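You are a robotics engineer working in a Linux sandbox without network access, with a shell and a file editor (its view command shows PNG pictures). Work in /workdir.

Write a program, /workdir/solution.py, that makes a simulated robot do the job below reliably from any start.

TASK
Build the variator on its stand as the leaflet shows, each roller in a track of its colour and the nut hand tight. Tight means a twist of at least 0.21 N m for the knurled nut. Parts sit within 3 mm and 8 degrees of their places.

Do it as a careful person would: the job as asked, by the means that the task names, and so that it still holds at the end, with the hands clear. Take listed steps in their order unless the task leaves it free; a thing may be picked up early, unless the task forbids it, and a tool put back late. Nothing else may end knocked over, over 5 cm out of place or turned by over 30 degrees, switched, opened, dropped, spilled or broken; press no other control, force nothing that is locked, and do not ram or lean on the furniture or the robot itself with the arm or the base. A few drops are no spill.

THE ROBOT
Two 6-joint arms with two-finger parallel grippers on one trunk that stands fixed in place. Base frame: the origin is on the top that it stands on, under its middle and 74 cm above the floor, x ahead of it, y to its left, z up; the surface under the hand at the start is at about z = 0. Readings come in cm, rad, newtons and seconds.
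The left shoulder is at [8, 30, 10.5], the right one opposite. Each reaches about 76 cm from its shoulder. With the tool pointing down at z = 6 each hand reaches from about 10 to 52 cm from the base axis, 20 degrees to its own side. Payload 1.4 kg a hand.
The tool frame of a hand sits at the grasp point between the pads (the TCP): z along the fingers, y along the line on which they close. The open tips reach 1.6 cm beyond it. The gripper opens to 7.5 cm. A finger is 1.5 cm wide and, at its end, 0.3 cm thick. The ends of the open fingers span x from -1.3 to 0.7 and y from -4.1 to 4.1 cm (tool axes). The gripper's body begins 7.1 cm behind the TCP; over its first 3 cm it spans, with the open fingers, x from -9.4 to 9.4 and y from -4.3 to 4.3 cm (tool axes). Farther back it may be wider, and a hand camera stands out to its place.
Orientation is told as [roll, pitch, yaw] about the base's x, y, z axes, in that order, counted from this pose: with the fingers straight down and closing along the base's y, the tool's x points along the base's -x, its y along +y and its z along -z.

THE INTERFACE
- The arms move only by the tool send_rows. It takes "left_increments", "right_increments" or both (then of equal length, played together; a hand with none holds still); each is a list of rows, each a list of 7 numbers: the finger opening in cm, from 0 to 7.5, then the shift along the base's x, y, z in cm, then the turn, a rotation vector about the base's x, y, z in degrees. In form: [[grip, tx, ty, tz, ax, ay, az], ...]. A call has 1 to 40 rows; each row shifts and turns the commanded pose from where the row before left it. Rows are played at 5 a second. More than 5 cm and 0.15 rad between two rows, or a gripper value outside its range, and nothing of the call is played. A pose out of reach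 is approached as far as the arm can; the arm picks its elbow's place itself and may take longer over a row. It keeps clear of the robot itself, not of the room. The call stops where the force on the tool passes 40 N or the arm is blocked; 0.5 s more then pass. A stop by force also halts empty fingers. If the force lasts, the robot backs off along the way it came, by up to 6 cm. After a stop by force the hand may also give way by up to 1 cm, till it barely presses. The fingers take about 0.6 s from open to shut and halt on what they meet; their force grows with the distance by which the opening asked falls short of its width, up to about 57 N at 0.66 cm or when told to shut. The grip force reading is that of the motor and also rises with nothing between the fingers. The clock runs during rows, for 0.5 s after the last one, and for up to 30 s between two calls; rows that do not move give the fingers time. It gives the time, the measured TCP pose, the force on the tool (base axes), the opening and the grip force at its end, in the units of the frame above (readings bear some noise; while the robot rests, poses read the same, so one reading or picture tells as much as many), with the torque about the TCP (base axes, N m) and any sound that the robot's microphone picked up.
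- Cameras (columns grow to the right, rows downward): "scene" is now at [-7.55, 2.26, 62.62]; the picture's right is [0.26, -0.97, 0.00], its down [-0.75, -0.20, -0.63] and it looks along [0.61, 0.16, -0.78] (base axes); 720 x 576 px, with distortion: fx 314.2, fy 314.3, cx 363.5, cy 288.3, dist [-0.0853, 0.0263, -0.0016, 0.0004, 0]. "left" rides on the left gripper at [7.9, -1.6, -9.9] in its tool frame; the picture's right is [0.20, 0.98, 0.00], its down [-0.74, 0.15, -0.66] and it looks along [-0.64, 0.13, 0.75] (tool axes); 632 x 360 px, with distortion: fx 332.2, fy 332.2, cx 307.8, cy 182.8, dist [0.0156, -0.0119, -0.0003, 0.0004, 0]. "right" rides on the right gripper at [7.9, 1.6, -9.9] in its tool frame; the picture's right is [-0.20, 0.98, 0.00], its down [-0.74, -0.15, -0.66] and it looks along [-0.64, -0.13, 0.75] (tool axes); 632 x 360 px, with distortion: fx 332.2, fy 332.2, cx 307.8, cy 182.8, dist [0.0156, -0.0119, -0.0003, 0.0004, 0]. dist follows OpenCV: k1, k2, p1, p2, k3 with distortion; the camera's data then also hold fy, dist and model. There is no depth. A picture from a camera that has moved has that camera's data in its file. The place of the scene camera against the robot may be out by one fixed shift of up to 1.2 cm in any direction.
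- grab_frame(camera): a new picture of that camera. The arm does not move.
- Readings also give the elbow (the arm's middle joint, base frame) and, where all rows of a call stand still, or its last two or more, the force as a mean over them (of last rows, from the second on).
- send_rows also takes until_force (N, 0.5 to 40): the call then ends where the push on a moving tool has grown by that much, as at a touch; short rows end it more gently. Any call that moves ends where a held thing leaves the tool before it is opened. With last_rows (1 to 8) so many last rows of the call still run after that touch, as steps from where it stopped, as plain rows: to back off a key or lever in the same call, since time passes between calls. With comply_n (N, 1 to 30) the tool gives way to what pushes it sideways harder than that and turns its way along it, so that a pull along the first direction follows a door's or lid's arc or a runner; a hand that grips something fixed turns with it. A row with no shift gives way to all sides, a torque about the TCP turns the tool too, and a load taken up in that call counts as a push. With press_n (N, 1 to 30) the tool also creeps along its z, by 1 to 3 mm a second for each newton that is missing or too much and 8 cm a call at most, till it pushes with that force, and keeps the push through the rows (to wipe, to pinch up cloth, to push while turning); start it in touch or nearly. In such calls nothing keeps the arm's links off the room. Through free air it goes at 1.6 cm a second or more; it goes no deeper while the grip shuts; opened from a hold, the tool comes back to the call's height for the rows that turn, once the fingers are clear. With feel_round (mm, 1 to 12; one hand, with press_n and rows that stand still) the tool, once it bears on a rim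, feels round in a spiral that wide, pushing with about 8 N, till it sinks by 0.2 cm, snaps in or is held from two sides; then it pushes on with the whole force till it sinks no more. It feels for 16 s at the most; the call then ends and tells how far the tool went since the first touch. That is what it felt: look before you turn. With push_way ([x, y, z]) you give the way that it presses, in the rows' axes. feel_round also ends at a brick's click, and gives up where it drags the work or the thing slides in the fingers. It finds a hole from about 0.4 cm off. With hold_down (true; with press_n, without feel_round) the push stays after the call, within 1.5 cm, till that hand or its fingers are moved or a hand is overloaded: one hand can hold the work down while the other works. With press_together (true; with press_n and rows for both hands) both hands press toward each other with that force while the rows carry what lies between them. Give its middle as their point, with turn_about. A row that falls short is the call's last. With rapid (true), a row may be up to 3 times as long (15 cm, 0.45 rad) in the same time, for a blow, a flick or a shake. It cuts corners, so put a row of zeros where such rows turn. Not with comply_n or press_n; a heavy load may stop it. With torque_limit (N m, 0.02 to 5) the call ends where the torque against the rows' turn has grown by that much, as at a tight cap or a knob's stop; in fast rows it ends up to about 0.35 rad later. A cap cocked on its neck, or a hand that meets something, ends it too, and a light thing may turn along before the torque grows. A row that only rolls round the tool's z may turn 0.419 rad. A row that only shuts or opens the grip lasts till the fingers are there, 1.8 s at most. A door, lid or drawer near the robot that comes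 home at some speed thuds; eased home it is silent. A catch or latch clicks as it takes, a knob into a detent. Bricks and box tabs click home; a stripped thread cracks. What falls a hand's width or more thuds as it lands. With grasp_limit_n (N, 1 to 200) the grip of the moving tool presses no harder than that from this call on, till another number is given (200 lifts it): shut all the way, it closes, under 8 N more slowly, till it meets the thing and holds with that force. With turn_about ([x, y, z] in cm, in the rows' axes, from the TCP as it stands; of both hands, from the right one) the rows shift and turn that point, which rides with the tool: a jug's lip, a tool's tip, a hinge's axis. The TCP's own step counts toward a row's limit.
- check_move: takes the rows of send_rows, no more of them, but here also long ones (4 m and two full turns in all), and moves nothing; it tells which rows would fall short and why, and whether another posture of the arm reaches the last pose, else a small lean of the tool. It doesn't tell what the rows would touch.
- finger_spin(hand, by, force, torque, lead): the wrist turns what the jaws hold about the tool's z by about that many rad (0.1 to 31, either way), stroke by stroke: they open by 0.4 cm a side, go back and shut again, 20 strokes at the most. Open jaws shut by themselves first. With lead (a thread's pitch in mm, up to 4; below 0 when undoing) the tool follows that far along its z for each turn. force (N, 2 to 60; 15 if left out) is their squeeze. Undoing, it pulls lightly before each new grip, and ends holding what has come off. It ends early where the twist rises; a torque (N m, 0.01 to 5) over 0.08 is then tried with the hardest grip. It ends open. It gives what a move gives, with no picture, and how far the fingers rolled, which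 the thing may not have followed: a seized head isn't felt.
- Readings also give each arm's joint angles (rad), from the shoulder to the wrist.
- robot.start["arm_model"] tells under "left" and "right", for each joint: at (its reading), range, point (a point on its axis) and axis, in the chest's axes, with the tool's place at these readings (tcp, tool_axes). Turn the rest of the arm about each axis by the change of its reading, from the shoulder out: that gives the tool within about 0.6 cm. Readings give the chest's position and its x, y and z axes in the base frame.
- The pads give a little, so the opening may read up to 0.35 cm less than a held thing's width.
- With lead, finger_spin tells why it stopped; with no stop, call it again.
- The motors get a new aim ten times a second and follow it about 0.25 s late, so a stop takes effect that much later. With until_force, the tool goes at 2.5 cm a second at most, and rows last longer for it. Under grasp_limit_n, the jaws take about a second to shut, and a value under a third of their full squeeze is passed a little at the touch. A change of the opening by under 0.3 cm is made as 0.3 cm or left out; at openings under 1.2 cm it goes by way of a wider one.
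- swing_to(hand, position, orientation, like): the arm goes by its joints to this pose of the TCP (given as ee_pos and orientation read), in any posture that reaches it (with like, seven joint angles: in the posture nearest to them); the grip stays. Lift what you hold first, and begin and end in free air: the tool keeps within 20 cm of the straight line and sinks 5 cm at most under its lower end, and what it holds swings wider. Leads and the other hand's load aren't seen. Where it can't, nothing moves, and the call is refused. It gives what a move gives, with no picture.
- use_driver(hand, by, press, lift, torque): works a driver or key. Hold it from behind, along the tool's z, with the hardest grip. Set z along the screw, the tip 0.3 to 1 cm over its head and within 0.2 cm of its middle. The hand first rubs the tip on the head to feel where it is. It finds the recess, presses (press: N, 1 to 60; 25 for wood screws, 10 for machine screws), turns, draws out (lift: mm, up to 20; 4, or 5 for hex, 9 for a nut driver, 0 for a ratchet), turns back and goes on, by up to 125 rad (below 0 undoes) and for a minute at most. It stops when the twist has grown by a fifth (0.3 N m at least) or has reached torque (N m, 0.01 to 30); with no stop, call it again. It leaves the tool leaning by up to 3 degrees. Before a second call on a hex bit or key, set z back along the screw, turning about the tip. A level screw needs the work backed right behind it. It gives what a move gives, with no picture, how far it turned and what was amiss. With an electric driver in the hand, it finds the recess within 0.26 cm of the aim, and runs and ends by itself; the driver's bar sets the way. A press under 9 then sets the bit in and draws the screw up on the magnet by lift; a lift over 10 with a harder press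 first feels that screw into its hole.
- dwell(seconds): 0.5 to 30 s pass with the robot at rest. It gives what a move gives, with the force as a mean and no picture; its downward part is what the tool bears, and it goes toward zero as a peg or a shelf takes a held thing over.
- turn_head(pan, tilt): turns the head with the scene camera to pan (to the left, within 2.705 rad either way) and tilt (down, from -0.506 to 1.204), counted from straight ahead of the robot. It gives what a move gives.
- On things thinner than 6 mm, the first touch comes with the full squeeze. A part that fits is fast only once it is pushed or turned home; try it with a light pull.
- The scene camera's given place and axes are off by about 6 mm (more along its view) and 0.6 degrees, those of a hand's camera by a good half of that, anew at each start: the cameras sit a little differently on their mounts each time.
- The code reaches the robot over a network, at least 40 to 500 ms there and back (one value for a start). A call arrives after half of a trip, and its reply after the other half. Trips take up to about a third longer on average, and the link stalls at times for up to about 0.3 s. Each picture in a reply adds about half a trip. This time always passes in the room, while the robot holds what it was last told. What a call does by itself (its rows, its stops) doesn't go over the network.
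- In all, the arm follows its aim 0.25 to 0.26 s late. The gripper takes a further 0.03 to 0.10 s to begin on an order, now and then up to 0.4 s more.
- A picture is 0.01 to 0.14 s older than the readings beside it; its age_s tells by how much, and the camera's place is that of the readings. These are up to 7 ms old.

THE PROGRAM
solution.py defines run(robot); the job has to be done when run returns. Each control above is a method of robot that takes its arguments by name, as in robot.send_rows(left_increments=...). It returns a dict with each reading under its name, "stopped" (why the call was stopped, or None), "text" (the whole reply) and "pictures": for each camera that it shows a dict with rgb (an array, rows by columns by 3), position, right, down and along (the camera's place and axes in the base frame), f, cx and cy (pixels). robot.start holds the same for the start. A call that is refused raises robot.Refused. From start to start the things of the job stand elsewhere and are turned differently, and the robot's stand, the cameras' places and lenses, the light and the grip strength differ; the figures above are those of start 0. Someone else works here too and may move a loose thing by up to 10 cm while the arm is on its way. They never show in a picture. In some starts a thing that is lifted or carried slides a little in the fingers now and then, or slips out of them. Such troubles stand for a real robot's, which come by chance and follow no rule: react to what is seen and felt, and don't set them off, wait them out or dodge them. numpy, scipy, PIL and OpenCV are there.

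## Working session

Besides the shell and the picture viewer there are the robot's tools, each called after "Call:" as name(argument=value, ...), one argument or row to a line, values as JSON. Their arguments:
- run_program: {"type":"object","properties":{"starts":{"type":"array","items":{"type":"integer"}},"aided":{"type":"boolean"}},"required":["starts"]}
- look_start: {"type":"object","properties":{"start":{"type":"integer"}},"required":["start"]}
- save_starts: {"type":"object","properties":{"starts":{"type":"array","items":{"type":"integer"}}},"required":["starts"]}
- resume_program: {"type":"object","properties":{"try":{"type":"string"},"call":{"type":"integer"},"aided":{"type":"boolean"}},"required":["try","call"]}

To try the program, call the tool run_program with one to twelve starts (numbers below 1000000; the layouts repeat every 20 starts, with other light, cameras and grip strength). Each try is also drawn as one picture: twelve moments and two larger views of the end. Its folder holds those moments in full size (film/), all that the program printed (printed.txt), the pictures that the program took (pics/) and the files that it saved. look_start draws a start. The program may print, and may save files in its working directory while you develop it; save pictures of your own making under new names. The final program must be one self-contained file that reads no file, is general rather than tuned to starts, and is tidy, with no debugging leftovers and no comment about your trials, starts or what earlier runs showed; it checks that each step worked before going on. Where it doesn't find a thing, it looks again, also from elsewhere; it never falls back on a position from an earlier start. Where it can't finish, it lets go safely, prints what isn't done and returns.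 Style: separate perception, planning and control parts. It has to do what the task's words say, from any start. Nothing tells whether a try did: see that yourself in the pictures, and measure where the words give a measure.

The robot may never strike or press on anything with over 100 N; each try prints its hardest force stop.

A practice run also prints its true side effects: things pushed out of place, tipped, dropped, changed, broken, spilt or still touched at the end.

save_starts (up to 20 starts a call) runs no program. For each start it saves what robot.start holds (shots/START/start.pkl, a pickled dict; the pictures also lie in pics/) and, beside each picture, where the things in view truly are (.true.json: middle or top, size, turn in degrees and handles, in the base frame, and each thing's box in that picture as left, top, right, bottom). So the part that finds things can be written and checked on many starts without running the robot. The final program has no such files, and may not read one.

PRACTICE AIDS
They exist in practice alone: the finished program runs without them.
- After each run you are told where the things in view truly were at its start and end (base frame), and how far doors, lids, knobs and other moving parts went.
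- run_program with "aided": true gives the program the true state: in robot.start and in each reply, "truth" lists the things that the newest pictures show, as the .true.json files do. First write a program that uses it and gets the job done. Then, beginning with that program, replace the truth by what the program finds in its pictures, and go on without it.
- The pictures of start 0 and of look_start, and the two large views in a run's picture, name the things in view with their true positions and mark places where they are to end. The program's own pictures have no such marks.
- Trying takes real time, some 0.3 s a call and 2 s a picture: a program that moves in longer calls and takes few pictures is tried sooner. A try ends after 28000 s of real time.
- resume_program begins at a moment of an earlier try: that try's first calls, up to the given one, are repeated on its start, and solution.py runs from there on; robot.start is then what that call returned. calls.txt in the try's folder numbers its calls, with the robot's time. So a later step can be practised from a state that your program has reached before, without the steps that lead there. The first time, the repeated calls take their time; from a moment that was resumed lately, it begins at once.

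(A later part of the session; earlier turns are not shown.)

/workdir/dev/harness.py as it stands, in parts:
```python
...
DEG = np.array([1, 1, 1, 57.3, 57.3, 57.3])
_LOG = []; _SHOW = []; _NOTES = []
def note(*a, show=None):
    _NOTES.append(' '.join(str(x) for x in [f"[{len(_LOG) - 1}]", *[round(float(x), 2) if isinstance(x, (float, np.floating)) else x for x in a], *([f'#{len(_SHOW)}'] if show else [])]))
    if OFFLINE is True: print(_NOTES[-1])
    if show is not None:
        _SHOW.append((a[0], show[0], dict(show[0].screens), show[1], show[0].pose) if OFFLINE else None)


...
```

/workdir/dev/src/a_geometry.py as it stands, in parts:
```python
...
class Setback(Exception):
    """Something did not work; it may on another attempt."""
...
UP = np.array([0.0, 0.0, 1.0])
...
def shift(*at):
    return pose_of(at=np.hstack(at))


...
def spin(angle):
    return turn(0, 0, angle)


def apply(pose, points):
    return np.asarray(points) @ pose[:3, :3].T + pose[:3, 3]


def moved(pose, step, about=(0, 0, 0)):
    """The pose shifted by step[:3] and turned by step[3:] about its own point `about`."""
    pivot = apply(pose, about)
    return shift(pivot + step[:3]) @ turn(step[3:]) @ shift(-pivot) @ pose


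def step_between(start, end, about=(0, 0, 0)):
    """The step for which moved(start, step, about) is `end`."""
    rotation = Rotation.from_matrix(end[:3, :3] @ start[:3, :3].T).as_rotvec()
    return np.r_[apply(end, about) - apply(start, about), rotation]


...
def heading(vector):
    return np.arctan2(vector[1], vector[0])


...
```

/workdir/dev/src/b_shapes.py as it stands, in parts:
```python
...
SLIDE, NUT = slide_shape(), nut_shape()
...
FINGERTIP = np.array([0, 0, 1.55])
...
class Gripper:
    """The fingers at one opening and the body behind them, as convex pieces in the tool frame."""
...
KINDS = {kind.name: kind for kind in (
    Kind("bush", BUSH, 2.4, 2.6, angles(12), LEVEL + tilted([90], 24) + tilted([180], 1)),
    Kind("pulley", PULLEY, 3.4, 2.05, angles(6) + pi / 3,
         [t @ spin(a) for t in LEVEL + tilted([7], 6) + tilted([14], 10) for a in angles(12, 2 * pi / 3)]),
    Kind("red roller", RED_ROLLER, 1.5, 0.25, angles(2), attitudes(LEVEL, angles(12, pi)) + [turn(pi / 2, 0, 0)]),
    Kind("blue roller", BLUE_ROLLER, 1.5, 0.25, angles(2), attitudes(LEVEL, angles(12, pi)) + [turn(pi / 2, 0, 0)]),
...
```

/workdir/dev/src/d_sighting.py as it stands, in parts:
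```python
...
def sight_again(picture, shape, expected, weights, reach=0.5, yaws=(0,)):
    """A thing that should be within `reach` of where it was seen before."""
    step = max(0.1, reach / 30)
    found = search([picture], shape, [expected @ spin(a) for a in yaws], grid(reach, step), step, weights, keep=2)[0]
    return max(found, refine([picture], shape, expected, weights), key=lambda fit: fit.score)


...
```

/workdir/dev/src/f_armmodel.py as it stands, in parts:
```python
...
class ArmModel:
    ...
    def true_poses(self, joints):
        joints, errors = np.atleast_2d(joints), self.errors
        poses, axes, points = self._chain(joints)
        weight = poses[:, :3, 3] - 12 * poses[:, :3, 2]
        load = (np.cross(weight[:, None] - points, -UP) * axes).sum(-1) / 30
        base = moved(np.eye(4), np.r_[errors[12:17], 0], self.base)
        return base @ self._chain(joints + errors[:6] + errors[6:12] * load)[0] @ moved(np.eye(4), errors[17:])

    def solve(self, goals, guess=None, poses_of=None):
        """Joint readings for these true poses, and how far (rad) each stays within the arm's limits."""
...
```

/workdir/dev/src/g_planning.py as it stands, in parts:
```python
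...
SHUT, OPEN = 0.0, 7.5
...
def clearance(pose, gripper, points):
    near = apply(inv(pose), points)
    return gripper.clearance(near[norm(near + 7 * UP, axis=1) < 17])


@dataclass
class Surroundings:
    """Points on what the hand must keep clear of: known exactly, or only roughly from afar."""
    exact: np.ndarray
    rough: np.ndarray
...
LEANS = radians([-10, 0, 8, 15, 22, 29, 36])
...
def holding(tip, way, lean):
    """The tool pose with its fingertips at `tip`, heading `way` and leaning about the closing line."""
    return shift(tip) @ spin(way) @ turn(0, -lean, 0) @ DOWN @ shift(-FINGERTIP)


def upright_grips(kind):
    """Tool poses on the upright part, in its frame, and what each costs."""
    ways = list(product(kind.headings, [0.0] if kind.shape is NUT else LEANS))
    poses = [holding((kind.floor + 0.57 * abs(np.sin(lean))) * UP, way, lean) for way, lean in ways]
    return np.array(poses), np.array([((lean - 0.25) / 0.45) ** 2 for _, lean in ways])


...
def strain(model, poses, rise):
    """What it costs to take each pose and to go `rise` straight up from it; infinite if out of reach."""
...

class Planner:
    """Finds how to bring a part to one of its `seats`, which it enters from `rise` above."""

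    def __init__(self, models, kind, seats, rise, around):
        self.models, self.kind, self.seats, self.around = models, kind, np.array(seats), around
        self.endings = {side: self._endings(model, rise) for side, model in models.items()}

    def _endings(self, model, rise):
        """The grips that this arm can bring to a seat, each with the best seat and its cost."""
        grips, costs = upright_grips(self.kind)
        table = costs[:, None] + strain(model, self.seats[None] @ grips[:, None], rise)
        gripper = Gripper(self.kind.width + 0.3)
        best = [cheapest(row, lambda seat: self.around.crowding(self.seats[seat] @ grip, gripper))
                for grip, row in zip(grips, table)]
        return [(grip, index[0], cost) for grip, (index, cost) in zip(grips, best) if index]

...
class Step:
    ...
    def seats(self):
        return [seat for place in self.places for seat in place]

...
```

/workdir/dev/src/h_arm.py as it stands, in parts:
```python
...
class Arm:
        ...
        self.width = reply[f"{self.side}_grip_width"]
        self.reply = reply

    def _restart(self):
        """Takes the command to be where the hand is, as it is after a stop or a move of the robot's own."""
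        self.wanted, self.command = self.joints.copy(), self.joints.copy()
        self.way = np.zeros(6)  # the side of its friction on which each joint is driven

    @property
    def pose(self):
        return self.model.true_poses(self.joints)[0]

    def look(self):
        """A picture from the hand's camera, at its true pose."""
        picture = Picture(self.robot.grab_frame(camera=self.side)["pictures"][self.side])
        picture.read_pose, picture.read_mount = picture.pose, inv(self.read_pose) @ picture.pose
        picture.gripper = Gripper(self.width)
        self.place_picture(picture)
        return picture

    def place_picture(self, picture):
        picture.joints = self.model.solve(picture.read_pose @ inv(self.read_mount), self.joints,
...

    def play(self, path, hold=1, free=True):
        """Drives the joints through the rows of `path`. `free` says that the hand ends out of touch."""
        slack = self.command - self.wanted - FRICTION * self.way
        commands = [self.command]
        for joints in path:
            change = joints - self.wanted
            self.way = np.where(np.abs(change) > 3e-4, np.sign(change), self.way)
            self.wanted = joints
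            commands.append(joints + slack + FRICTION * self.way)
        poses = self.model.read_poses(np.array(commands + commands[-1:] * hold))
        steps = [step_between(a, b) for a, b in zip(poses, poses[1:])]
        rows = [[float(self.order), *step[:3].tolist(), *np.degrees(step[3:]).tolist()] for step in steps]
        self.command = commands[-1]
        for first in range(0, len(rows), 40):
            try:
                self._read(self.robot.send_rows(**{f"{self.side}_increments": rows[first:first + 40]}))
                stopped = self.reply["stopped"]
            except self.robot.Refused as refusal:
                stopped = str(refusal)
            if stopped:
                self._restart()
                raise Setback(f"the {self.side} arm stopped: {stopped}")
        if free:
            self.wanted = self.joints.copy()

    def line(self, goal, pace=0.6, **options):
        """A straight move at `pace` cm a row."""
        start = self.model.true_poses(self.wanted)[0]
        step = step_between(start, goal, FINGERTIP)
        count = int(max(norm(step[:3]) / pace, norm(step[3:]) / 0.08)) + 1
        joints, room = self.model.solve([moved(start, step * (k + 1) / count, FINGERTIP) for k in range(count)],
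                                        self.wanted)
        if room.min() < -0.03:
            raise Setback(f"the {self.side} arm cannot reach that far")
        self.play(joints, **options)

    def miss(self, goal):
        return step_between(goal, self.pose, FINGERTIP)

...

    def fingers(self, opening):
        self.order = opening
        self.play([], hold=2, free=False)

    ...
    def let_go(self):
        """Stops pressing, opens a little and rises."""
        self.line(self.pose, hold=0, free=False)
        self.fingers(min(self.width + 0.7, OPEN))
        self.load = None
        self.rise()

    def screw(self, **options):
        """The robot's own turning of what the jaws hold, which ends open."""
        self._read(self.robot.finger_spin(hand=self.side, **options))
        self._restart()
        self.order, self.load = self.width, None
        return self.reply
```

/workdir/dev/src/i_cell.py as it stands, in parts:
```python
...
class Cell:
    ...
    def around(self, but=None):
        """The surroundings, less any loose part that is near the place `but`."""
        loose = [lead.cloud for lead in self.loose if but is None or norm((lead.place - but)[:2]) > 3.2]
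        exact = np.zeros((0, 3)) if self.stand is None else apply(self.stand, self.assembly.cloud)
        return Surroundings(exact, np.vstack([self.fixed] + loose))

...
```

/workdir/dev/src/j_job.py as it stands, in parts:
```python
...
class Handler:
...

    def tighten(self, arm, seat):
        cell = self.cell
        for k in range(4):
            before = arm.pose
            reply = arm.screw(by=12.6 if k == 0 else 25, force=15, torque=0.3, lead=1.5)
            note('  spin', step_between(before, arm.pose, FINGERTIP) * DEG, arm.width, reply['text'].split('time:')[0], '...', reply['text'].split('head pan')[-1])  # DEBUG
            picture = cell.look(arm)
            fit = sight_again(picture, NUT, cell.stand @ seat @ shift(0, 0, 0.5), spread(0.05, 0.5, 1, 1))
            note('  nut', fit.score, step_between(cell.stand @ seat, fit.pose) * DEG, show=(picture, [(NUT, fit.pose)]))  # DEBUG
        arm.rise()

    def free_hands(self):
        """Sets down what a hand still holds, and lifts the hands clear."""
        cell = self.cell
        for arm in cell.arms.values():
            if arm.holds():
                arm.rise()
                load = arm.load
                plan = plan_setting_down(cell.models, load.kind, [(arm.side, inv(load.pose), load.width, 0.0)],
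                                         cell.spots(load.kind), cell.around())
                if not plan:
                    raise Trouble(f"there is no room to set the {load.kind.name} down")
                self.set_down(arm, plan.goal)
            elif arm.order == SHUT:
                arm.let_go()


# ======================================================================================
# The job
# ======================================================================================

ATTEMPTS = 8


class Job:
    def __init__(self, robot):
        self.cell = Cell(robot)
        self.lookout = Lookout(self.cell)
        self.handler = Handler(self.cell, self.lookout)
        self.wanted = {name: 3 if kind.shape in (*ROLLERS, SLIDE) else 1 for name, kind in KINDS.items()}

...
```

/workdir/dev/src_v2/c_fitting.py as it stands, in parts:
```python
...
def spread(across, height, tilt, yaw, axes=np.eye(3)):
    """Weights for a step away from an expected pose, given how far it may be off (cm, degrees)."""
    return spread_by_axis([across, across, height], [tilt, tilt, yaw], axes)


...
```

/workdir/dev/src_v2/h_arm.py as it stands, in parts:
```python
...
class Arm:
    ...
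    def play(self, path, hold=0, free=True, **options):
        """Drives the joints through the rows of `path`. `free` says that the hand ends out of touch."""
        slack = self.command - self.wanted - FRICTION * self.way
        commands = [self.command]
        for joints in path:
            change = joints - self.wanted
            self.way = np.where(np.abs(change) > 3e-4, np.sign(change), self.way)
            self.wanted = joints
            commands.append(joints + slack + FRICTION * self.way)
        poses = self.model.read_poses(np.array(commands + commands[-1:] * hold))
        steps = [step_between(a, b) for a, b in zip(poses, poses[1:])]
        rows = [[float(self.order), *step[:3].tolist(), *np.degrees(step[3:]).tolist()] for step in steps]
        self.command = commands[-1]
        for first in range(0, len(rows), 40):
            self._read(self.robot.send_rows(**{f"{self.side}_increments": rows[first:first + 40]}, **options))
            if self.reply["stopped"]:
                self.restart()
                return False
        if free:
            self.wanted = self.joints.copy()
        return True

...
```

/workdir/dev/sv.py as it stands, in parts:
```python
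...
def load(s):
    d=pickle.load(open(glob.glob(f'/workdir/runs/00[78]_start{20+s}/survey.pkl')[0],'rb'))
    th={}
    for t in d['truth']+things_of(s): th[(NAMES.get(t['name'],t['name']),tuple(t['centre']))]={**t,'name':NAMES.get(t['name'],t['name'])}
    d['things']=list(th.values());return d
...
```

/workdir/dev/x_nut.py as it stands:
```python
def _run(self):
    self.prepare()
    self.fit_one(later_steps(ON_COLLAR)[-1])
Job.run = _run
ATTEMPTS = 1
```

```bash
cd /workdir; grep -v "\] stand" runs/011_start13/notes.txt | cut -c1-330; cat runs/011_start13/calls.txt | tail -22 | cut -c1-150; python - <<'E'
import pickle
L=pickle.load(open('/workdir/runs/011_start13/log.pkl','rb'))
for x in L[1:]:
    if x[0]=='finger_spin': print(x[1],x[2]['text'][:900].replace('\n',' | '));print({k:v for k,v in x[2].items() if not k.startswith(('left_','right_')) and k not in('text','truth')})
    if x[0]=='grab_frame':
        print([(t['centre'],t['yaw'],t.get('tilt')) for t in x[2].get('truth',[]) if 'nut' in t['name']],end=' ')
E
```

```text
[18] calibrated 7 [0.67 0.67 0.89 1.17 0.33 0.71 0.5 ] [ 0.23 -0.28  0.06 -2.65  0.27  2.06] [-0.14  0.38 -0.07]
[33] calibrated 7 [1.15 0.45 0.28 1.26 0.29 0.28 0.88] [-0.37 -0.31  0.82 -1.74  1.01  2.66] [0.19 0.6  0.06]
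[35] survey 0.55 0.55 [-0.24  0.02  0.34]
[37]   first nut 0.63 [ 32.72 -33.29   1.26] 7.69 #28
[39]   twice nut 0.64 [ 32.63 -33.05   1.59] 0.0 1.21 #29
[39] plan nut right 11 1.36 lean [0. 0.] [30.96 -2.21  8.2 ] [-0.11  0.24  1.96  0.99  1.56 -0.17  0.71  0.44  1.38  1.37  1.56  1.2 ]
[41]   hover 0.62 [ 0.11 -0.04 -0.05  0.03 -0.23  0.  ] #30
[43]   at grip [-0.09  0.   -0.05 -0.16  0.12 -0.38]
[44]   shut 3.08 [-0.12 -0.01 -0.1  -0.22  0.12 -0.5 ]
[46]     held fits 0.53 0.53 [ 0.04 -0.02 -0.07  0.05  0.84 -0.  ] [ 0.03 -0.02 -0.05  0.04  0.71 -0.  ]
[46]   held 0.53 #31
[48]     held fits 0.57 0.57 [ 0.03 -0.   -0.03  0.19  0.06 -0.  ] [-0.04 -0.01  0.04  0.16 -0.6  -0.  ]
[48]   held 0.57 #32
[48]     register 0.55 [-0.07 -0.04 -0.02 -0.12  0.01 -0.  ]
[50]     held fits 0.56 0.57 [ 0.01  0.   -0.01  0.11  0.01 -0.  ] [-0.03 -0.01  0.04  0.1  -0.38 -0.  ]
[50]   held 0.56 #33
[50]     register 0.58 [-0.02  0.01  0.    0.07 -0.15 -0.  ]
[50]     settled [0. 0.] [-0.02 -0.   -0.04 -0.32  0.34 -0.13]
[51]     lower 0.16 [ 0.12 -0.08  0.78 -0.17 -0.46  0.13] [2.8, 2.9, 5.3]
[52]    EXTRA finger_spin {'fingers rolled': 1.082, 'strokes': 3}
[52]   spin [ -0.32  -0.12  -1.89   1.88  -0.35 -43.98] 7.45  ... , tilt: [-0.002, 1.1]
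fingers rolled: 1.082
strokes: 3
[53]   nut 0.54 [ 0.07 -0.36  0.58 -0.85 -0.03 -0.  ] #34
[54]    EXTRA finger_spin {'fingers rolled': 2.81, 'strokes': 3}
[54]   spin [ 0.41 -0.09 -0.9   0.22  0.62 -3.65] 7.49  ... , tilt: [-0.002, 1.1]
fingers rolled: 2.81
strokes: 3
[55]   nut 0.55 [ 0.12 -0.39  0.61 -0.45  0.34 -0.  ] #35
[56]    EXTRA finger_spin {'fingers rolled': 0.052, 'strokes': 3}
[56]   spin [-0.01 -0.4  -1.06 -0.12  1.2  -0.78] 7.49  ... , tilt: [-0.002, 1.1]
fingers rolled: 0.052
strokes: 3
[57]   nut 0.51 [ 0.1  -0.48  0.54 -1.12  0.21 -0.  ] #36
[58]    EXTRA finger_spin {'fingers rolled': 0.052, 'strokes': 3}
[58]   spin [ 0.11 -0.5  -1.35 -0.19  0.07 -0.69] 7.49  ... , tilt: [-0.002, 1.1]
fingers rolled: 0.052
strokes: 3
[59]   nut 0.51 [-0.02 -0.48  0.53 -1.51  0.22 -0.01] #37
[62]     register 0.55 [ 0.1   0.04  0.04  0.19 -0.01  0.  ]
[62] confirm nut 0.26 [-0.08 -0.06  0.   -0.08 -0.37  0.  ] 0.09 #38
[62] SETBACK the nut is not seen in its seat
42 130.6 s send_rows
43 132.3 s send_rows
44 133.6 s send_rows
45 135.3 s send_rows
46 135.5 s grab_frame
47 140.6 s send_rows
48 140.8 s grab_frame
49 142.8 s send_rows
50 143.0 s grab_frame
51 146.0 s send_rows
52 219.5 s finger_spin
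53 219.6 s grab_frame
54 283.3 s finger_spin
55 283.4 s grab_frame
56 357.9 s finger_spin
57 358.1 s grab_frame
58 434.5 s finger_spin
59 434.7 s grab_frame
60 437.4 s send_rows
61 443.8 s send_rows
62 443.9 s grab_frame
63 450.0 s send_rows
[([31.6, -33.6, 1.7], 92.0, 0)] [([31.6, -33.6, 1.7], 92.0, 0)] [([31.6, -33.6, 1.7], 92.0, 0)] [([31.6, -33.6, 1.7], 92.0, 0)] [([31.6, -33.6, 1.7], 92.0, 0)] [([31.6, -33.6, 1.7], 92.0, 0)] [([31.6, -33.6, 1.7], 92.0, 0)] [([31.6, -33.6, 1.7], 92.0, 0)] [([31.6, -33.6, 1.7], 92.0, 0)] [([31.6, -33.6, 1.7], 92.0, 0)] [([31.6, -33.6, 1.7], 92.0, 0)] [([31.6, -33.6, 1.7], 92.0, 0)] [([31.6, -33.6, 1.7], 92.0, 0)] [([31.6, -33.6, 1.7], 92.0, 0)] [([31.6, -33.6, 1.7], 92.0, 0)] [([31.6, -33.6, 1.7], 92.0, 0)] [([31.6, -33.6, 1.7], 92.0, 0)] [([31.6, -33.6, 1.7], 92.0, 0)] [([31.6, -33.6, 1.7], 92.0, 0)] [([31.7, -33.6, 3.4], 92.0, 0)] [([30.0, -2.9, 11.5], 61.0, 1)] [([30.0, -2.8, 10.5], 61.0, 1)] {'hand': 'right', 'by': 12.6, 'force': 15, 'torque': 0.3, 'lead': 1.5} time: 219.5 | left_ee_pos: [41.45, 30.09, 42.24] | left_orientation: [3.119, -1.305, -3.121] | left_ft_force: [-0.1, 0.4, 0.3] | left_mean force: [-0.07, -0.3, -0.06] | left_torque: [0.01, -0.02, 0.01] | left_grip_width: 7.49 | left_finger_force: 0.0 | left_joint angles: [-0.005, -0.599, 0.0, 2.093, -0.188, 1.564, -0.003] | left_elbow: [-6.86, 29.9, 32.29] | right_ee_pos: [29.92, -3.64, 8.83] | right_orientation: [-0.017, -0.011, -1.257] | right_ft_force: [0.4, 0.3, 0.4] | right_mean force: [-0.22, -0.47, -0.36] | right_torque: [0.0, -0.04, -0.01] | right_grip_width: 7.45 | right_finger_force: 0.0 | right_joint angles: [0.721, 0.271, 0.0, 1.662, 1.23, 1.573, 1.977] | right_elbow: [12.79, -24.0, 35.89] | chest position: [0.02, -0.0, 10.49] | chest axes: [[1.0, 0.0, 0.0], [0.0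, 1.0, 0.0], [0.0, 0.0, 1.0]] | head pan, tilt: [-0.002, 1.1] | fingers rolled: 1.082 | strokes: 3
{'stopped': None, 'time': 219.5, 'chest position': [0.02, -0.0, 10.49], 'chest axes': [[1.0, 0.0, 0.0], [0.0, 1.0, 0.0], [0.0, 0.0, 1.0]], 'head pan, tilt': [-0.002, 1.1], 'fingers rolled': 1.082, 'strokes': 3, 'pictures': {}}
[([30.1, -2.9, 9.9], 2.0, 0)] {'hand': 'right', 'by': 25, 'force': 15, 'torque': 0.3, 'lead': 1.5} time: 283.3 | left_ee_pos: [41.45, 30.1, 42.26] | left_orientation: [3.119, -1.305, -3.121] | left_ft_force: [-0.3, 0.3, 0.6] | left_mean force: [0.04, 0.07, 0.12] | left_torque: [0.02, 0.03, 0.08] | left_grip_width: 7.49 | left_finger_force: 0.1 | left_joint angles: [-0.005, -0.599, 0.0, 2.093, -0.188, 1.564, -0.003] | left_elbow: [-6.86, 29.9, 32.29] | right_ee_pos: [30.33, -3.71, 7.93] | right_orientation: [-0.026, -0.007, -1.321] | right_ft_force: [0.8, 0.3, 0.7] | right_mean force: [0.91, 0.49, -0.04] | right_torque: [0.0, -0.01, 0.09] | right_grip_width: 7.49 | right_finger_force: 0.0 | right_joint angles: [0.712, 0.281, 0.0, 1.684, 1.203, 1.566, 2.032] | right_elbow: [13.12, -23.89, 35.91] | chest position: [0.02, -0.0, 10.49] | chest axes: [[1.0, 0.0, 0.0], [0.0, 1.0, 0.0], [0.0, 0.0, 1.0]] | head pan, tilt: [-0.002, 1.1] | fingers rolled: 2.81 | strokes: 3
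{'stopped': None, 'time': 283.3, 'chest position': [0.02, -0.0, 10.49], 'chest axes': [[1.0, 0.0, 0.0], [0.0, 1.0, 0.0], [0.0, 0.0, 1.0]], 'head pan, tilt': [-0.002, 1.1], 'fingers rolled': 2.81, 'strokes': 3, 'pictures': {}}
[([30.1, -2.9, 9.8], -156.0, 0)] {'hand': 'right', 'by': 25, 'force': 15, 'torque': 0.3, 'lead': 1.5} time: 357.9 | left_ee_pos: [41.44, 30.1, 42.27] | left_orientation: [3.119, -1.305, -3.121] | left_ft_force: [-0.1, 0.4, 0.7] | left_mean force: [0.07, -0.03, -0.06] | left_torque: [0.01, 0.0, -0.01] | left_grip_width: 7.49 | left_finger_force: 0.1 | left_joint angles: [-0.005, -0.599, 0.0, 2.093, -0.19, 1.564, -0.003] | left_elbow: [-6.86, 29.9, 32.29] | right_ee_pos: [30.33, -4.09, 6.89] | right_orientation: [-0.047, -0.004, -1.335] | right_ft_force: [0.4, -1.1, -0.6] | right_mean force: [-0.47, -0.38, -0.21] | right_torque: [-0.01, 0.01, 0.06] | right_grip_width: 7.49 | right_finger_force: 0.0 | right_joint angles: [0.698, 0.293, 0.0, 1.712, 1.18, 1.553, 2.032] | right_elbow: [13.41, -23.81, 35.79] | chest position: [0.02, -0.0, 10.49] | chest axes: [[1.0, 0.0, 0.0], [0.0, 1.0, 0.0], [0.0, 0.0, 1.0]] | head pan, tilt: [-0.002, 1.1] | fingers rolled: 0.052 | strokes: 3
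{'stopped': None, 'time': 357.9, 'chest position': [0.02, -0.0, 10.49], 'chest axes': [[1.0, 0.0, 0.0], [0.0, 1.0, 0.0], [0.0, 0.0, 1.0]], 'head pan, tilt': [-0.002, 1.1], 'fingers rolled': 0.052, 'strokes': 3, 'pictures': {}}
[([30.1, -2.9, 9.8], -156.0, 0)] {'hand': 'right', 'by': 25, 'force': 15, 'torque': 0.3, 'lead': 1.5} time: 434.5 | left_ee_pos: [41.44, 30.1, 42.28] | left_orientation: [3.119, -1.304, -3.121] | left_ft_force: [-0.8, -0.5, 0.4] | left_mean force: [-0.16, 0.05, 0.1] | left_torque: [-0.01, 0.02, 0.02] | left_grip_width: 7.49 | left_finger_force: 0.0 | left_joint angles: [-0.005, -0.599, 0.0, 2.093, -0.19, 1.564, -0.003] | left_elbow: [-6.86, 29.9, 32.29] | right_ee_pos: [30.42, -4.57, 5.54] | right_orientation: [-0.049, -0.007, -1.347] | right_ft_force: [-0.1, -0.2, -0.2] | right_mean force: [0.53, -0.14, 0.16] | right_torque: [0.02, -0.02, 0.09] | right_grip_width: 7.49 | right_finger_force: 0.1 | right_joint angles: [0.686, 0.297, 0.0, 1.761, 1.131, 1.555, 2.033] | right_elbow: [13.48, -23.8, 35.71] | chest position: [0.02, -0.0, 10.49] | chest axes: [[1.0, 0.0, 0.0], [0.0, 1.0, 0.0], [0.0, 0.0, 1.0]] | head pan, tilt: [-0.002, 1.1] | fingers rolled: 0.052 | strokes: 3
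{'stopped': None, 'time': 434.5, 'chest position': [0.02, -0.0, 10.49], 'chest axes': [[1.0, 0.0, 0.0], [0.0, 1.0, 0.0], [0.0, 0.0, 1.0]], 'head pan, tilt': [-0.002, 1.1], 'fingers rolled': 0.052, 'strokes': 3, 'pictures': {}}
[([30.1, -2.9, 9.8], -156.0, 0)] [([30.1, -2.9, 9.8], -156.0, 0)] 
```

```bash
cd /workdir/dev; python - <<'E'
p='src/g_planning.py';s=open(p).read()
s=s.replace("product(kind.headings, [0.0] if kind.shape is NUT else LEANS)","product(kind.headings, LEANS[1:4] if kind.shape is NUT else LEANS)")
s=s.replace('''        gripper = Gripper(self.kind.width + 0.3)
        best =''','''        if self.kind.shape is NUT:
            table += strain(model, self.seats[None] @ spin(-FIRST_TURN) @ grips[:, None], 0)
        gripper = Gripper(self.kind.width + 0.3)
        best =''')
s=s.replace('''

@dataclass
class Load:''','''FIRST_TURN = 1.0  # the nut is turned this far onto its thread before the fingers first open


@dataclass
class Load:''')
s=s.replace('''class Planner:''','''def plan_strokes(model, nut, rise, around):
    """The tool poses of the longest clockwise stroke that this arm can give the nut, seated at `nut`."""
    kind, gripper, strokes = KINDS["nut"], Gripper(KINDS["nut"].width + 1.0), []
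    ways = heading(nut[:3, 3] - model.base) - np.arange(-2, 2, 0.11)
    for lean in LEANS[1:5]:
        tip = apply(nut, (kind.floor + 0.57 * np.sin(lean)) * UP)
        poses = np.array([holding(tip, way, lean) for way in ways])
        able = np.isfinite(strain(model, poses, rise)) & [clearance(pose, gripper, around.rough) > 1.5 for pose in poses]
        for run in np.split(np.arange(len(ways)), np.flatnonzero(np.diff(able)) + 1):
            spare = max(len(run) - 25, 0) // 2
            if able[run[0]]:
                strokes.append((min(len(run), 25) - 12 * lean, poses[run[spare:len(run) - spare]]))
    return max(strokes, key=lambda stroke: stroke[0], default=(0, []))[1]


class Planner:''')
open(p,'w').write(s)

p='src/h_arm.py';s=open(p).read()
s=s.replace('''    def play(self, path, hold=1, free=True):
        """Drives the joints through the rows of `path`. `free` says that the hand ends out of touch."""''','''    def play(self, path, hold=1, free=True, **options):
        """Drives the joints through the rows of `path`. `free` says that the hand ends out of touch."""''')
s=s.replace('''rows[first:first + 40]}))''','''rows[first:first + 40]}, **options))''')
a=s.index("    def line(self");b=s.index("    def miss(")
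s=s[:a]+'''    def follow(self, poses, **options):
        joints, room = self.model.solve(poses, None if len(poses) > 12 else self.wanted)
        if room.min() < -0.03:
            raise Setback(f"the {self.side} arm cannot reach that far")
        self.play(joints, **options)

    def line(self, goal, pace=0.6, **options):
        """A straight move at `pace` cm a row."""
        start = self.aim
        step = step_between(start, goal, FINGERTIP)
        count = int(max(norm(step[:3]) / pace, norm(step[3:]) / 0.08)) + 1
        self.follow([moved(start, step * (k + 1) / count, FINGERTIP) for k in range(count)], **options)

'''+s[b:]
s=s.replace('''    def look(self):''','''    @property
    def aim(self):
        """The pose that the hand is driven to."""
        return self.model.true_poses(self.wanted)[0]

    def look(self):''')
s=s.replace('''    def fingers(self, opening):
        self.order = opening
        self.play([], hold=2, free=False)''','''    def fingers(self, opening, force=200):
        self.order = opening
        self.play([], hold=2, free=False, grasp_limit_n=force)''')
s=s[:s.index("    def screw(")]+'''    def twist(self, poses, torque):
        """Follows the poses unless the twist against them grows by `torque`; says whether it did."""
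        try:
            self.follow(poses, free=False, torque_limit=torque)
        except Setback:
            if not self.reply["stopped"]:
                raise
            return True
        return False
'''
open(p,'w').write(s)

p='src/j_job.py';s=open(p).read()
a=s.index("    def tighten(");b=s.index("    def free_hands")
s=s[:a]+'''    def tighten(self, arm, seat):
        cell = self.cell
        nut = cell.stand @ seat
        stroke = plan_strokes(arm.model, nut, 1.0, cell.around())
        note('  stroke', len(stroke), np.degrees(np.arccos(-stroke[0][2, 2])), arm.model.solve(stroke[[0, -1]])[0].ravel())  # DEBUG

        def turned(pose, angle, drop=0.0):
            return shift(0, 0, -drop) @ nut @ spin(-angle) @ inv(nut) @ pose

        def report(tag, ref):
            note('  ', tag, arm.reply['stopped'], arm.width, arm.reply[arm.side + '_finger_force'], arm.reply[arm.side + '_ft_force'], arm.reply[arm.side + '_torque'], arm.miss(ref) * DEG)

        start = shift(0, 0, -0.35) @ arm.pose
        arm.twist([turned(start, a) for a in np.linspace(0.1, FIRST_TURN, 10)], 0.2)
        report('first', turned(start, FIRST_TURN))
        arm.line(arm.pose, hold=0, free=False)
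        height = 1.0
        for k in range(26):
            arm.fingers(4.3)
            arm.load = None
            poses = [shift(0, 0, height) @ pose for pose in stroke]
            nearest = np.argmin([norm(step_between(arm.pose, pose)[3:]) for pose in poses])
            arm.line(poses[nearest], hold=0)
            arm.follow(poses[nearest::-1])
            picture = cell.look(arm)
            fit = sight_again(picture, NUT, nut @ shift(0, 0, height), spread(0.05, 0.5, 1, 1))
            note('  nut', fit.score, step_between(nut, fit.pose) * DEG, [(t['centre'], t['yaw']) for t in _LOG[-1][2].get('truth', []) if t['name'] in ('knurled nut', 'variator stand')], show=(picture, [(NUT, fit.pose)]))  # DEBUG
            height = np.clip(step_between(nut, fit.pose)[2], 0, 1.0)
            arm.fingers(SHUT, 12)
            report('shut', poses[0])
            met = arm.twist([shift(0, 0, -0.003 * i) @ pose for i, pose in enumerate(poses)][1:], 0.15)
            report('turned', poses[-1])
            if met:
                break
        for limit in (0.2, 0.3, 0.4):
            arm.fingers(4.3)
            nearest = np.argmin([norm(step_between(arm.pose, pose)[3:]) for pose in stroke])
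            arm.line(stroke[nearest], hold=0)
            arm.line(stroke[max(nearest - 5, 0)])
            arm.fingers(SHUT)
            start = arm.pose
            report('hard', start)
            arm.twist([turned(start, 0.012 * i) for i in range(1, 39)], limit)
            report(f'limit {limit}', start)
            arm.play([], hold=4, free=False)
            report('rest', start)
            cell.look(arm)
            note([(t['centre'], t['yaw']) for t in _LOG[-1][2].get('truth', []) if t['name'] in ('knurled nut', 'variator stand')])
        arm.let_go()

'''+s[b:]
open(p,'w').write(s)
E
EXTRA=x_nut.py python build.py
```

```text
1912 lines
```

Call:
run_program(
  starts=[13],
  aided=true,
)

```text
start 13: the program ran to its end; ended at 451 s after 165 calls; force stops 0; side effects: none; picture: runs/012_start13/film.png
truly, at the start (base frame, cm): variator stand middle [30.1, -2.9, 4.6], turned -91.0 degrees; steel bush middle [23.1, 17.3, 2.9], turned -73.0 degrees; pulley face middle [42.1, 17.5, 3.9], turned -89.0 degrees; ramp plate middle [31.8, 33.8, 2.2], turned 37.0 degrees; red roller middle [45.5, -19.0, 1.9], turned 0.0 degrees; blue roller middle [38.5, -19.0, 1.9], turned 0.0 degrees; red roller middle [45.5, -26.0, 1.9], turned 0.0 degrees; blue roller middle [38.5, -26.0, 1.9], turned 0.0 degrees; red roller middle [45.5, -33.0, 1.9], turned 0.0 degrees; blue roller middle [38.5, -33.0, 1.9], turned 0.0 degrees; slide piece middle [30.6, -14.4, 1.7], turned 149.0 degrees; slide piece middle [25.9, -18.7, 1.7], turned 123.0 degrees; slide piece middle [24.6, -30.1, 1.7], turned 39.0 degrees; knurled nut middle [31.6, -33.6, 1.7], turned 92.0 degrees; roller parts board middle [36.0, -27.5, 0.8], turned -90.0 degrees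; pulley parts board middle [35.5, 21.8, 1.8], turned -89.0 degrees
truly, at the end (base frame, cm): variator stand middle [30.1, -2.9, 4.6], turned -91.0 degrees; steel bush middle [23.1, 17.3, 2.9], turned -73.0 degrees; pulley face middle [42.1, 17.5, 3.9], turned -89.0 degrees; ramp plate middle [31.8, 33.8, 2.2], turned 37.0 degrees; red roller middle [45.5, -19.0, 1.9], turned 0.0 degrees; blue roller middle [38.5, -19.0, 1.9], turned 0.0 degrees; red roller middle [45.5, -26.0, 1.9], turned 0.0 degrees; blue roller middle [38.5, -26.0, 1.9], turned 0.0 degrees; red roller middle [45.5, -33.0, 1.9], turned 0.0 degrees; blue roller middle [38.5, -33.0, 1.9], turned 0.0 degrees; slide piece middle [30.6, -14.4, 1.7], turned 149.0 degrees; slide piece middle [25.9, -18.7, 1.7], turned 123.0 degrees; slide piece middle [24.6, -30.1, 1.7], turned 39.0 degrees; knurled nut middle [30.1, -2.9, 9.0], turned -157.0 degrees; roller parts board middle [36.0, -27.5, 0.8], turned -90.0 degrees; pulley parts board middle [35.5, 21.8, 1.8], turned -89.0 degrees
The variator is built.
real 493 cpu 34 calls 166
```

```bash
cd /workdir; sed -n '/plan nut/,$p' runs/012_start13/notes.txt | grep -v -E " shut None|held|register" | sed 's/  */ /g' | cut -c1-175 | awk 'NR<26 || NR>44'
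```

```text
[39] plan nut right 2 0.61 lean [15. 15.] [30.96 -2.22 8.2 ] [-0.14 -0.01 2.23 0.72 1.54 -0.11 0.82 0.3 1.56 1.08 1.5 -0.26]
[41] hover 0.55 [ 0.01 0. 0.07 -0.86 -1.36 0. ] #30
[43] at grip [-0.06 -0.04 -0.01 -0.01 0.05 -0.21]
[44] shut 3.08 [-0.07 -0.01 -0.05 -0.01 0.11 -0.15]
[50] settled [0. 0.] [-0.02 0.01 0.04 -0.35 0.35 -0.03]
[51] lower 0.24 [ 0.07 0.09 0.82 0.68 -0.51 0.04] [0.7, -0.3, 2.0]
[52] lower -0.45 [ 0.06 0.13 0.78 1.24 -0.92 0.02] [0.9, -0.7, 7.5]
[52] stroke 25 0.0 [ 0.93 0.44 1.38 1.37 1.56 -1.28 0.71 0.45 1.36 1.38 1.56 1.14]
[53] first None 3.08 58.4 [-1.3, -3.1, -0.2] [0.54, -0.01, 0.03] [-0.02 -0. 0.36 0.02 -0. 0.01]
[58] nut 0.53 [-0.04 0.04 0.9 -0.38 -0.38 -0. ] [([30.1, -2.9, 4.6], -91.0), ([30.1, -2.9, 9.9], 100.0)] #34
[60] turned None 3.12 14.7 [0.9, 2.4, 0.4] [-0.12, 0.04, 0.05] [ 0.15 -0.2 -0.22 -0.53 -0.24 -0.05]
[64] nut 0.56 [-0.06 0.06 0.78 -0.33 -0.16 -0. ] [([30.1, -2.9, 4.6], -91.0), ([30.1, -2.9, 9.8], -52.0)] #35
[66] turned None 3.16 7.7 [0.1, 0.6, -0.9] [0.05, -0.08, 0.0] [ 0.25 -0.21 -0.03 -0.31 -0.24 0.41]
[70] nut 0.58 [-0.08 0.07 0.7 -0.29 -0.08 -0. ] [([30.1, -2.9, 4.6], -91.0), ([30.1, -2.9, 9.8], 160.0)] #36
[72] turned None 3.08 13.6 [1.2, 2.3, 0.3] [-0.09, 0.01, 0.02] [ 0.29 -0.28 -0.15 -0.66 -0.5 -0.01]
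[76] nut 0.61 [-0.1 0.14 0.58 -0.04 0.23 0. ] [([30.1, -2.9, 4.6], -91.0), ([30.1, -2.9, 9.7], 8.0)] #37
[78] turned None 3.12 7.4 [1.6, 0.2, 0.0] [-0.09, 0.06, 0.05] [ 0.29 -0.28 -0.11 -0.5 -0.71 0.16]
[82] nut 0.59 [-0.11 0.14 0.51 0.06 0.11 0. ] [([30.1, -2.9, 4.6], -91.0), ([30.1, -2.9, 9.7], -142.0)] #38
[84] turned None 3.12 14.6 [0.6, 1.1, 0.7] [-0.03, -0.02, 0.02] [ 0.22 -0.24 -0.04 -0.49 -0.39 0.06]
[88] nut 0.59 [-0.08 0.14 0.47 -0.08 0.05 0. ] [([30.1, -2.9, 4.6], -91.0), ([30.1, -2.9, 9.6], 69.0)] #39
[90] turned None 3.08 14.8 [0.7, 1.1, 0.0] [-0.1, -0.03, 0.08] [ 0.26 -0.26 -0.1 -0.39 -0.74 -0.12]
[94] nut 0.61 [-0.1 0.14 0.42 0.41 -0.12 0. ] [([30.1, -2.9, 4.6], -91.0), ([30.1, -2.9, 9.5], -83.0)] #40
[96] turned None 3.12 7.9 [0.9, 1.3, 0.4] [-0.08, 0.03, 0.06] [ 0.34 -0.26 -0.09 -0.24 -1.25 0.03]
[100] nut 0.58 [-0.05 0.13 0.32 0.03 -0.39 -0. ] [([30.1, -2.9, 4.6], -91.0), ([30.1, -2.9, 9.5], 127.0)] #41
[102] turned None 3.16 14.7 [3.9, 1.3, 0.5] [0.07, 0.03, 0.07] [ 0.24 -0.23 -0.3 -0.89 -0.59 0.22]
[145] [([30.1, -2.9, 4.6], -91.0), ([30.1, -2.9, 9.1], -142.0)]
[149] hard None 3.08 57.8 [0.4, 0.1, 0.1] [-0.09, 0.06, -0.03] [0. 0. 0. 0. 0. 0.]
[150] STOPPED send_rows stopped in row 21 (right hand): the torque grew by the amount asked; the commanded pose is now the measured one
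[150] EXTRA send_rows {'stopped in row 21 (right hand)': 'the torque grew by the amount asked; the commanded pose is now the measured one'}
[150] limit 0.3 stopped in row 21 (right hand): the torque grew by the amount asked; the commanded pose is now the measured one 3.08 58.0 [0.8, -0.9, 0.7] [0.03, -0.02, -0.09]
[151] rest None 3.08 58.3 [-0.3, -0.1, 0.3] [-0.03, -0.03, -0.04] [ 0.06 -0.12 -0. -0.68 0.05 -11.54]
[152] [([30.1, -2.9, 4.6], -91.0), ([30.1, -2.9, 9.1], -153.0)]
[156] hard None 3.04 57.6 [-0.3, 0.0, -0.1] [-0.06, 0.07, -0.06] [0. 0. 0. 0. 0. 0.]
[157] STOPPED send_rows stopped in row 14 (right hand): the torque grew by the amount asked; the commanded pose is now the measured one
[157] EXTRA send_rows {'stopped in row 14 (right hand)': 'the torque grew by the amount asked; the commanded pose is now the measured one'}
[157] limit 0.4 stopped in row 14 (right hand): the torque grew by the amount asked; the commanded pose is now the measured one 3.04 58.4 [0.0, -0.8, 0.4] [0.05, -0.06, -0.01]
[158] rest None 3.04 58.2 [-0.8, 0.5, -0.3] [0.01, -0.04, 0.04] [ 0.12 -0.08 0. -0.43 0.01 -5.01]
[159] [([30.1, -2.9, 4.6], -91.0), ([30.1, -2.9, 9.0], -157.0)]
[164] confirm nut 0.56 [-0. 0. 0. 1.15 -0.86 0.01] 0.02 #48
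```

```bash
cd /workdir; sed -n '/^\[102\]/,$p' runs/012_start13/notes.txt | grep -v -E " shut None|held|register|EXTRA|STOPPED" | sed 's/  */ /g; s/(right hand): the torque grew by the amount asked; the commanded pose is now the measured one//; s/\[(\[30.1, -2.9, 4.6\], //' | cut -c1-175
```

```text
[102] turned None 3.16 14.7 [3.9, 1.3, 0.5] [0.07, 0.03, 0.07] [ 0.24 -0.23 -0.3 -0.89 -0.59 0.22]
[106] nut 0.62 [-0.09 0.15 0.27 0.12 0.04 0. ] -91.0), ([30.1, -2.9, 9.4], -23.0)] #42
[108] turned None 3.08 13.7 [0.9, 1.2, -0.2] [0.03, -0.11, 0.04] [ 0.3 -0.29 -0.01 -0.63 -1.27 0.25]
[112] nut 0.61 [-0.1 0.14 0.19 0.14 -0.03 0. ] -91.0), ([30.1, -2.9, 9.3], -173.0)] #43
[114] turned None 3.12 8.1 [0.8, 0.6, -1.6] [0.11, -0.04, 0.04] [ 0.18 -0.23 -0.26 -0.61 -0.66 0.33]
[118] nut 0.59 [-0.08 0.15 0.13 0.12 -0.22 -0. ] -91.0), ([30.1, -2.9, 9.3], 37.0)] #44
[120] turned None 3.12 14.8 [1.9, 1.4, 0.9] [-0.12, -0.04, 0.04] [ 0.23 -0.23 0.09 -0.04 -0.79 0.22]
[124] nut 0.62 [-0.09 0.16 0.06 0.13 -0.28 -0. ] -91.0), ([30.1, -2.9, 9.2], -112.0)] #45
[126] turned None 3.08 14.2 [1.1, 0.7, 0.1] [-0.07, 0.06, 0.05] [ 0.27 -0.32 -0.35 -0.25 -0.83 0.28]
[130] nut 0.63 [-0.1 0.15 -0.01 0.02 -0.2 -0. ] -91.0), ([30.1, -2.9, 9.2], 97.0)] #46
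[132] turned None 3.08 13.7 [4.9, 1.6, 1.3] [0.06, 0.02, 0.04] [ 0.16 -0.18 0.09 -0.44 -0.59 0.05]
[136] nut 0.61 [-0.09 0.16 -0.03 -0.06 -0.28 -0. ] -91.0), ([30.1, -2.9, 9.1], -55.0)] #47
[138] turned stopped in row 17  3.08 13.1 [-1.0, -1.0, 0.0] [-0.07, -0.03, -0.1] [ 0.19 -0.04 -0.27 -0.16 -0.61 53.16]
[142] hard None 3.04 57.7 [-3.2, -3.1, 0.3] [-0.02, 0.01, -0.11] [0. 0. 0. 0. 0. 0.]
[143] limit 0.2 stopped in row 3  3.04 58.4 [0.7, 0.3, 0.5] [0.08, -0.07, -0.03] [ 0.09 -0.1 -0.01 -0.48 0.19 -0.52]
[144] rest None 3.04 57.6 [-0.8, -0.8, 0.6] [0.0, -0.07, -0.04] [ 0.09 -0.09 0. -0.48 0.19 -0.52]
[145] -91.0), ([30.1, -2.9, 9.1], -142.0)]
[149] hard None 3.08 57.8 [0.4, 0.1, 0.1] [-0.09, 0.06, -0.03] [0. 0. 0. 0. 0. 0.]
[150] limit 0.3 stopped in row 21  3.08 58.0 [0.8, -0.9, 0.7] [0.03, -0.02, -0.09] [ 0.07 -0.13 -0. -0.69 -0.01 -11.43]
[151] rest None 3.08 58.3 [-0.3, -0.1, 0.3] [-0.03, -0.03, -0.04] [ 0.06 -0.12 -0. -0.68 0.05 -11.54]
[152] -91.0), ([30.1, -2.9, 9.1], -153.0)]
[156] hard None 3.04 57.6 [-0.3, 0.0, -0.1] [-0.06, 0.07, -0.06] [0. 0. 0. 0. 0. 0.]
[157] limit 0.4 stopped in row 14  3.04 58.4 [0.0, -0.8, 0.4] [0.05, -0.06, -0.01] [ 0.13 -0.09 0.01 -0.44 0. -5.01]
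[158] rest None 3.04 58.2 [-0.8, 0.5, -0.3] [0.01, -0.04, 0.04] [ 0.12 -0.08 0. -0.43 0.01 -5.01]
[159] -91.0), ([30.1, -2.9, 9.0], -157.0)]
[164] confirm nut 0.56 [-0. 0. 0. 1.15 -0.86 0.01] 0.02 #48
```

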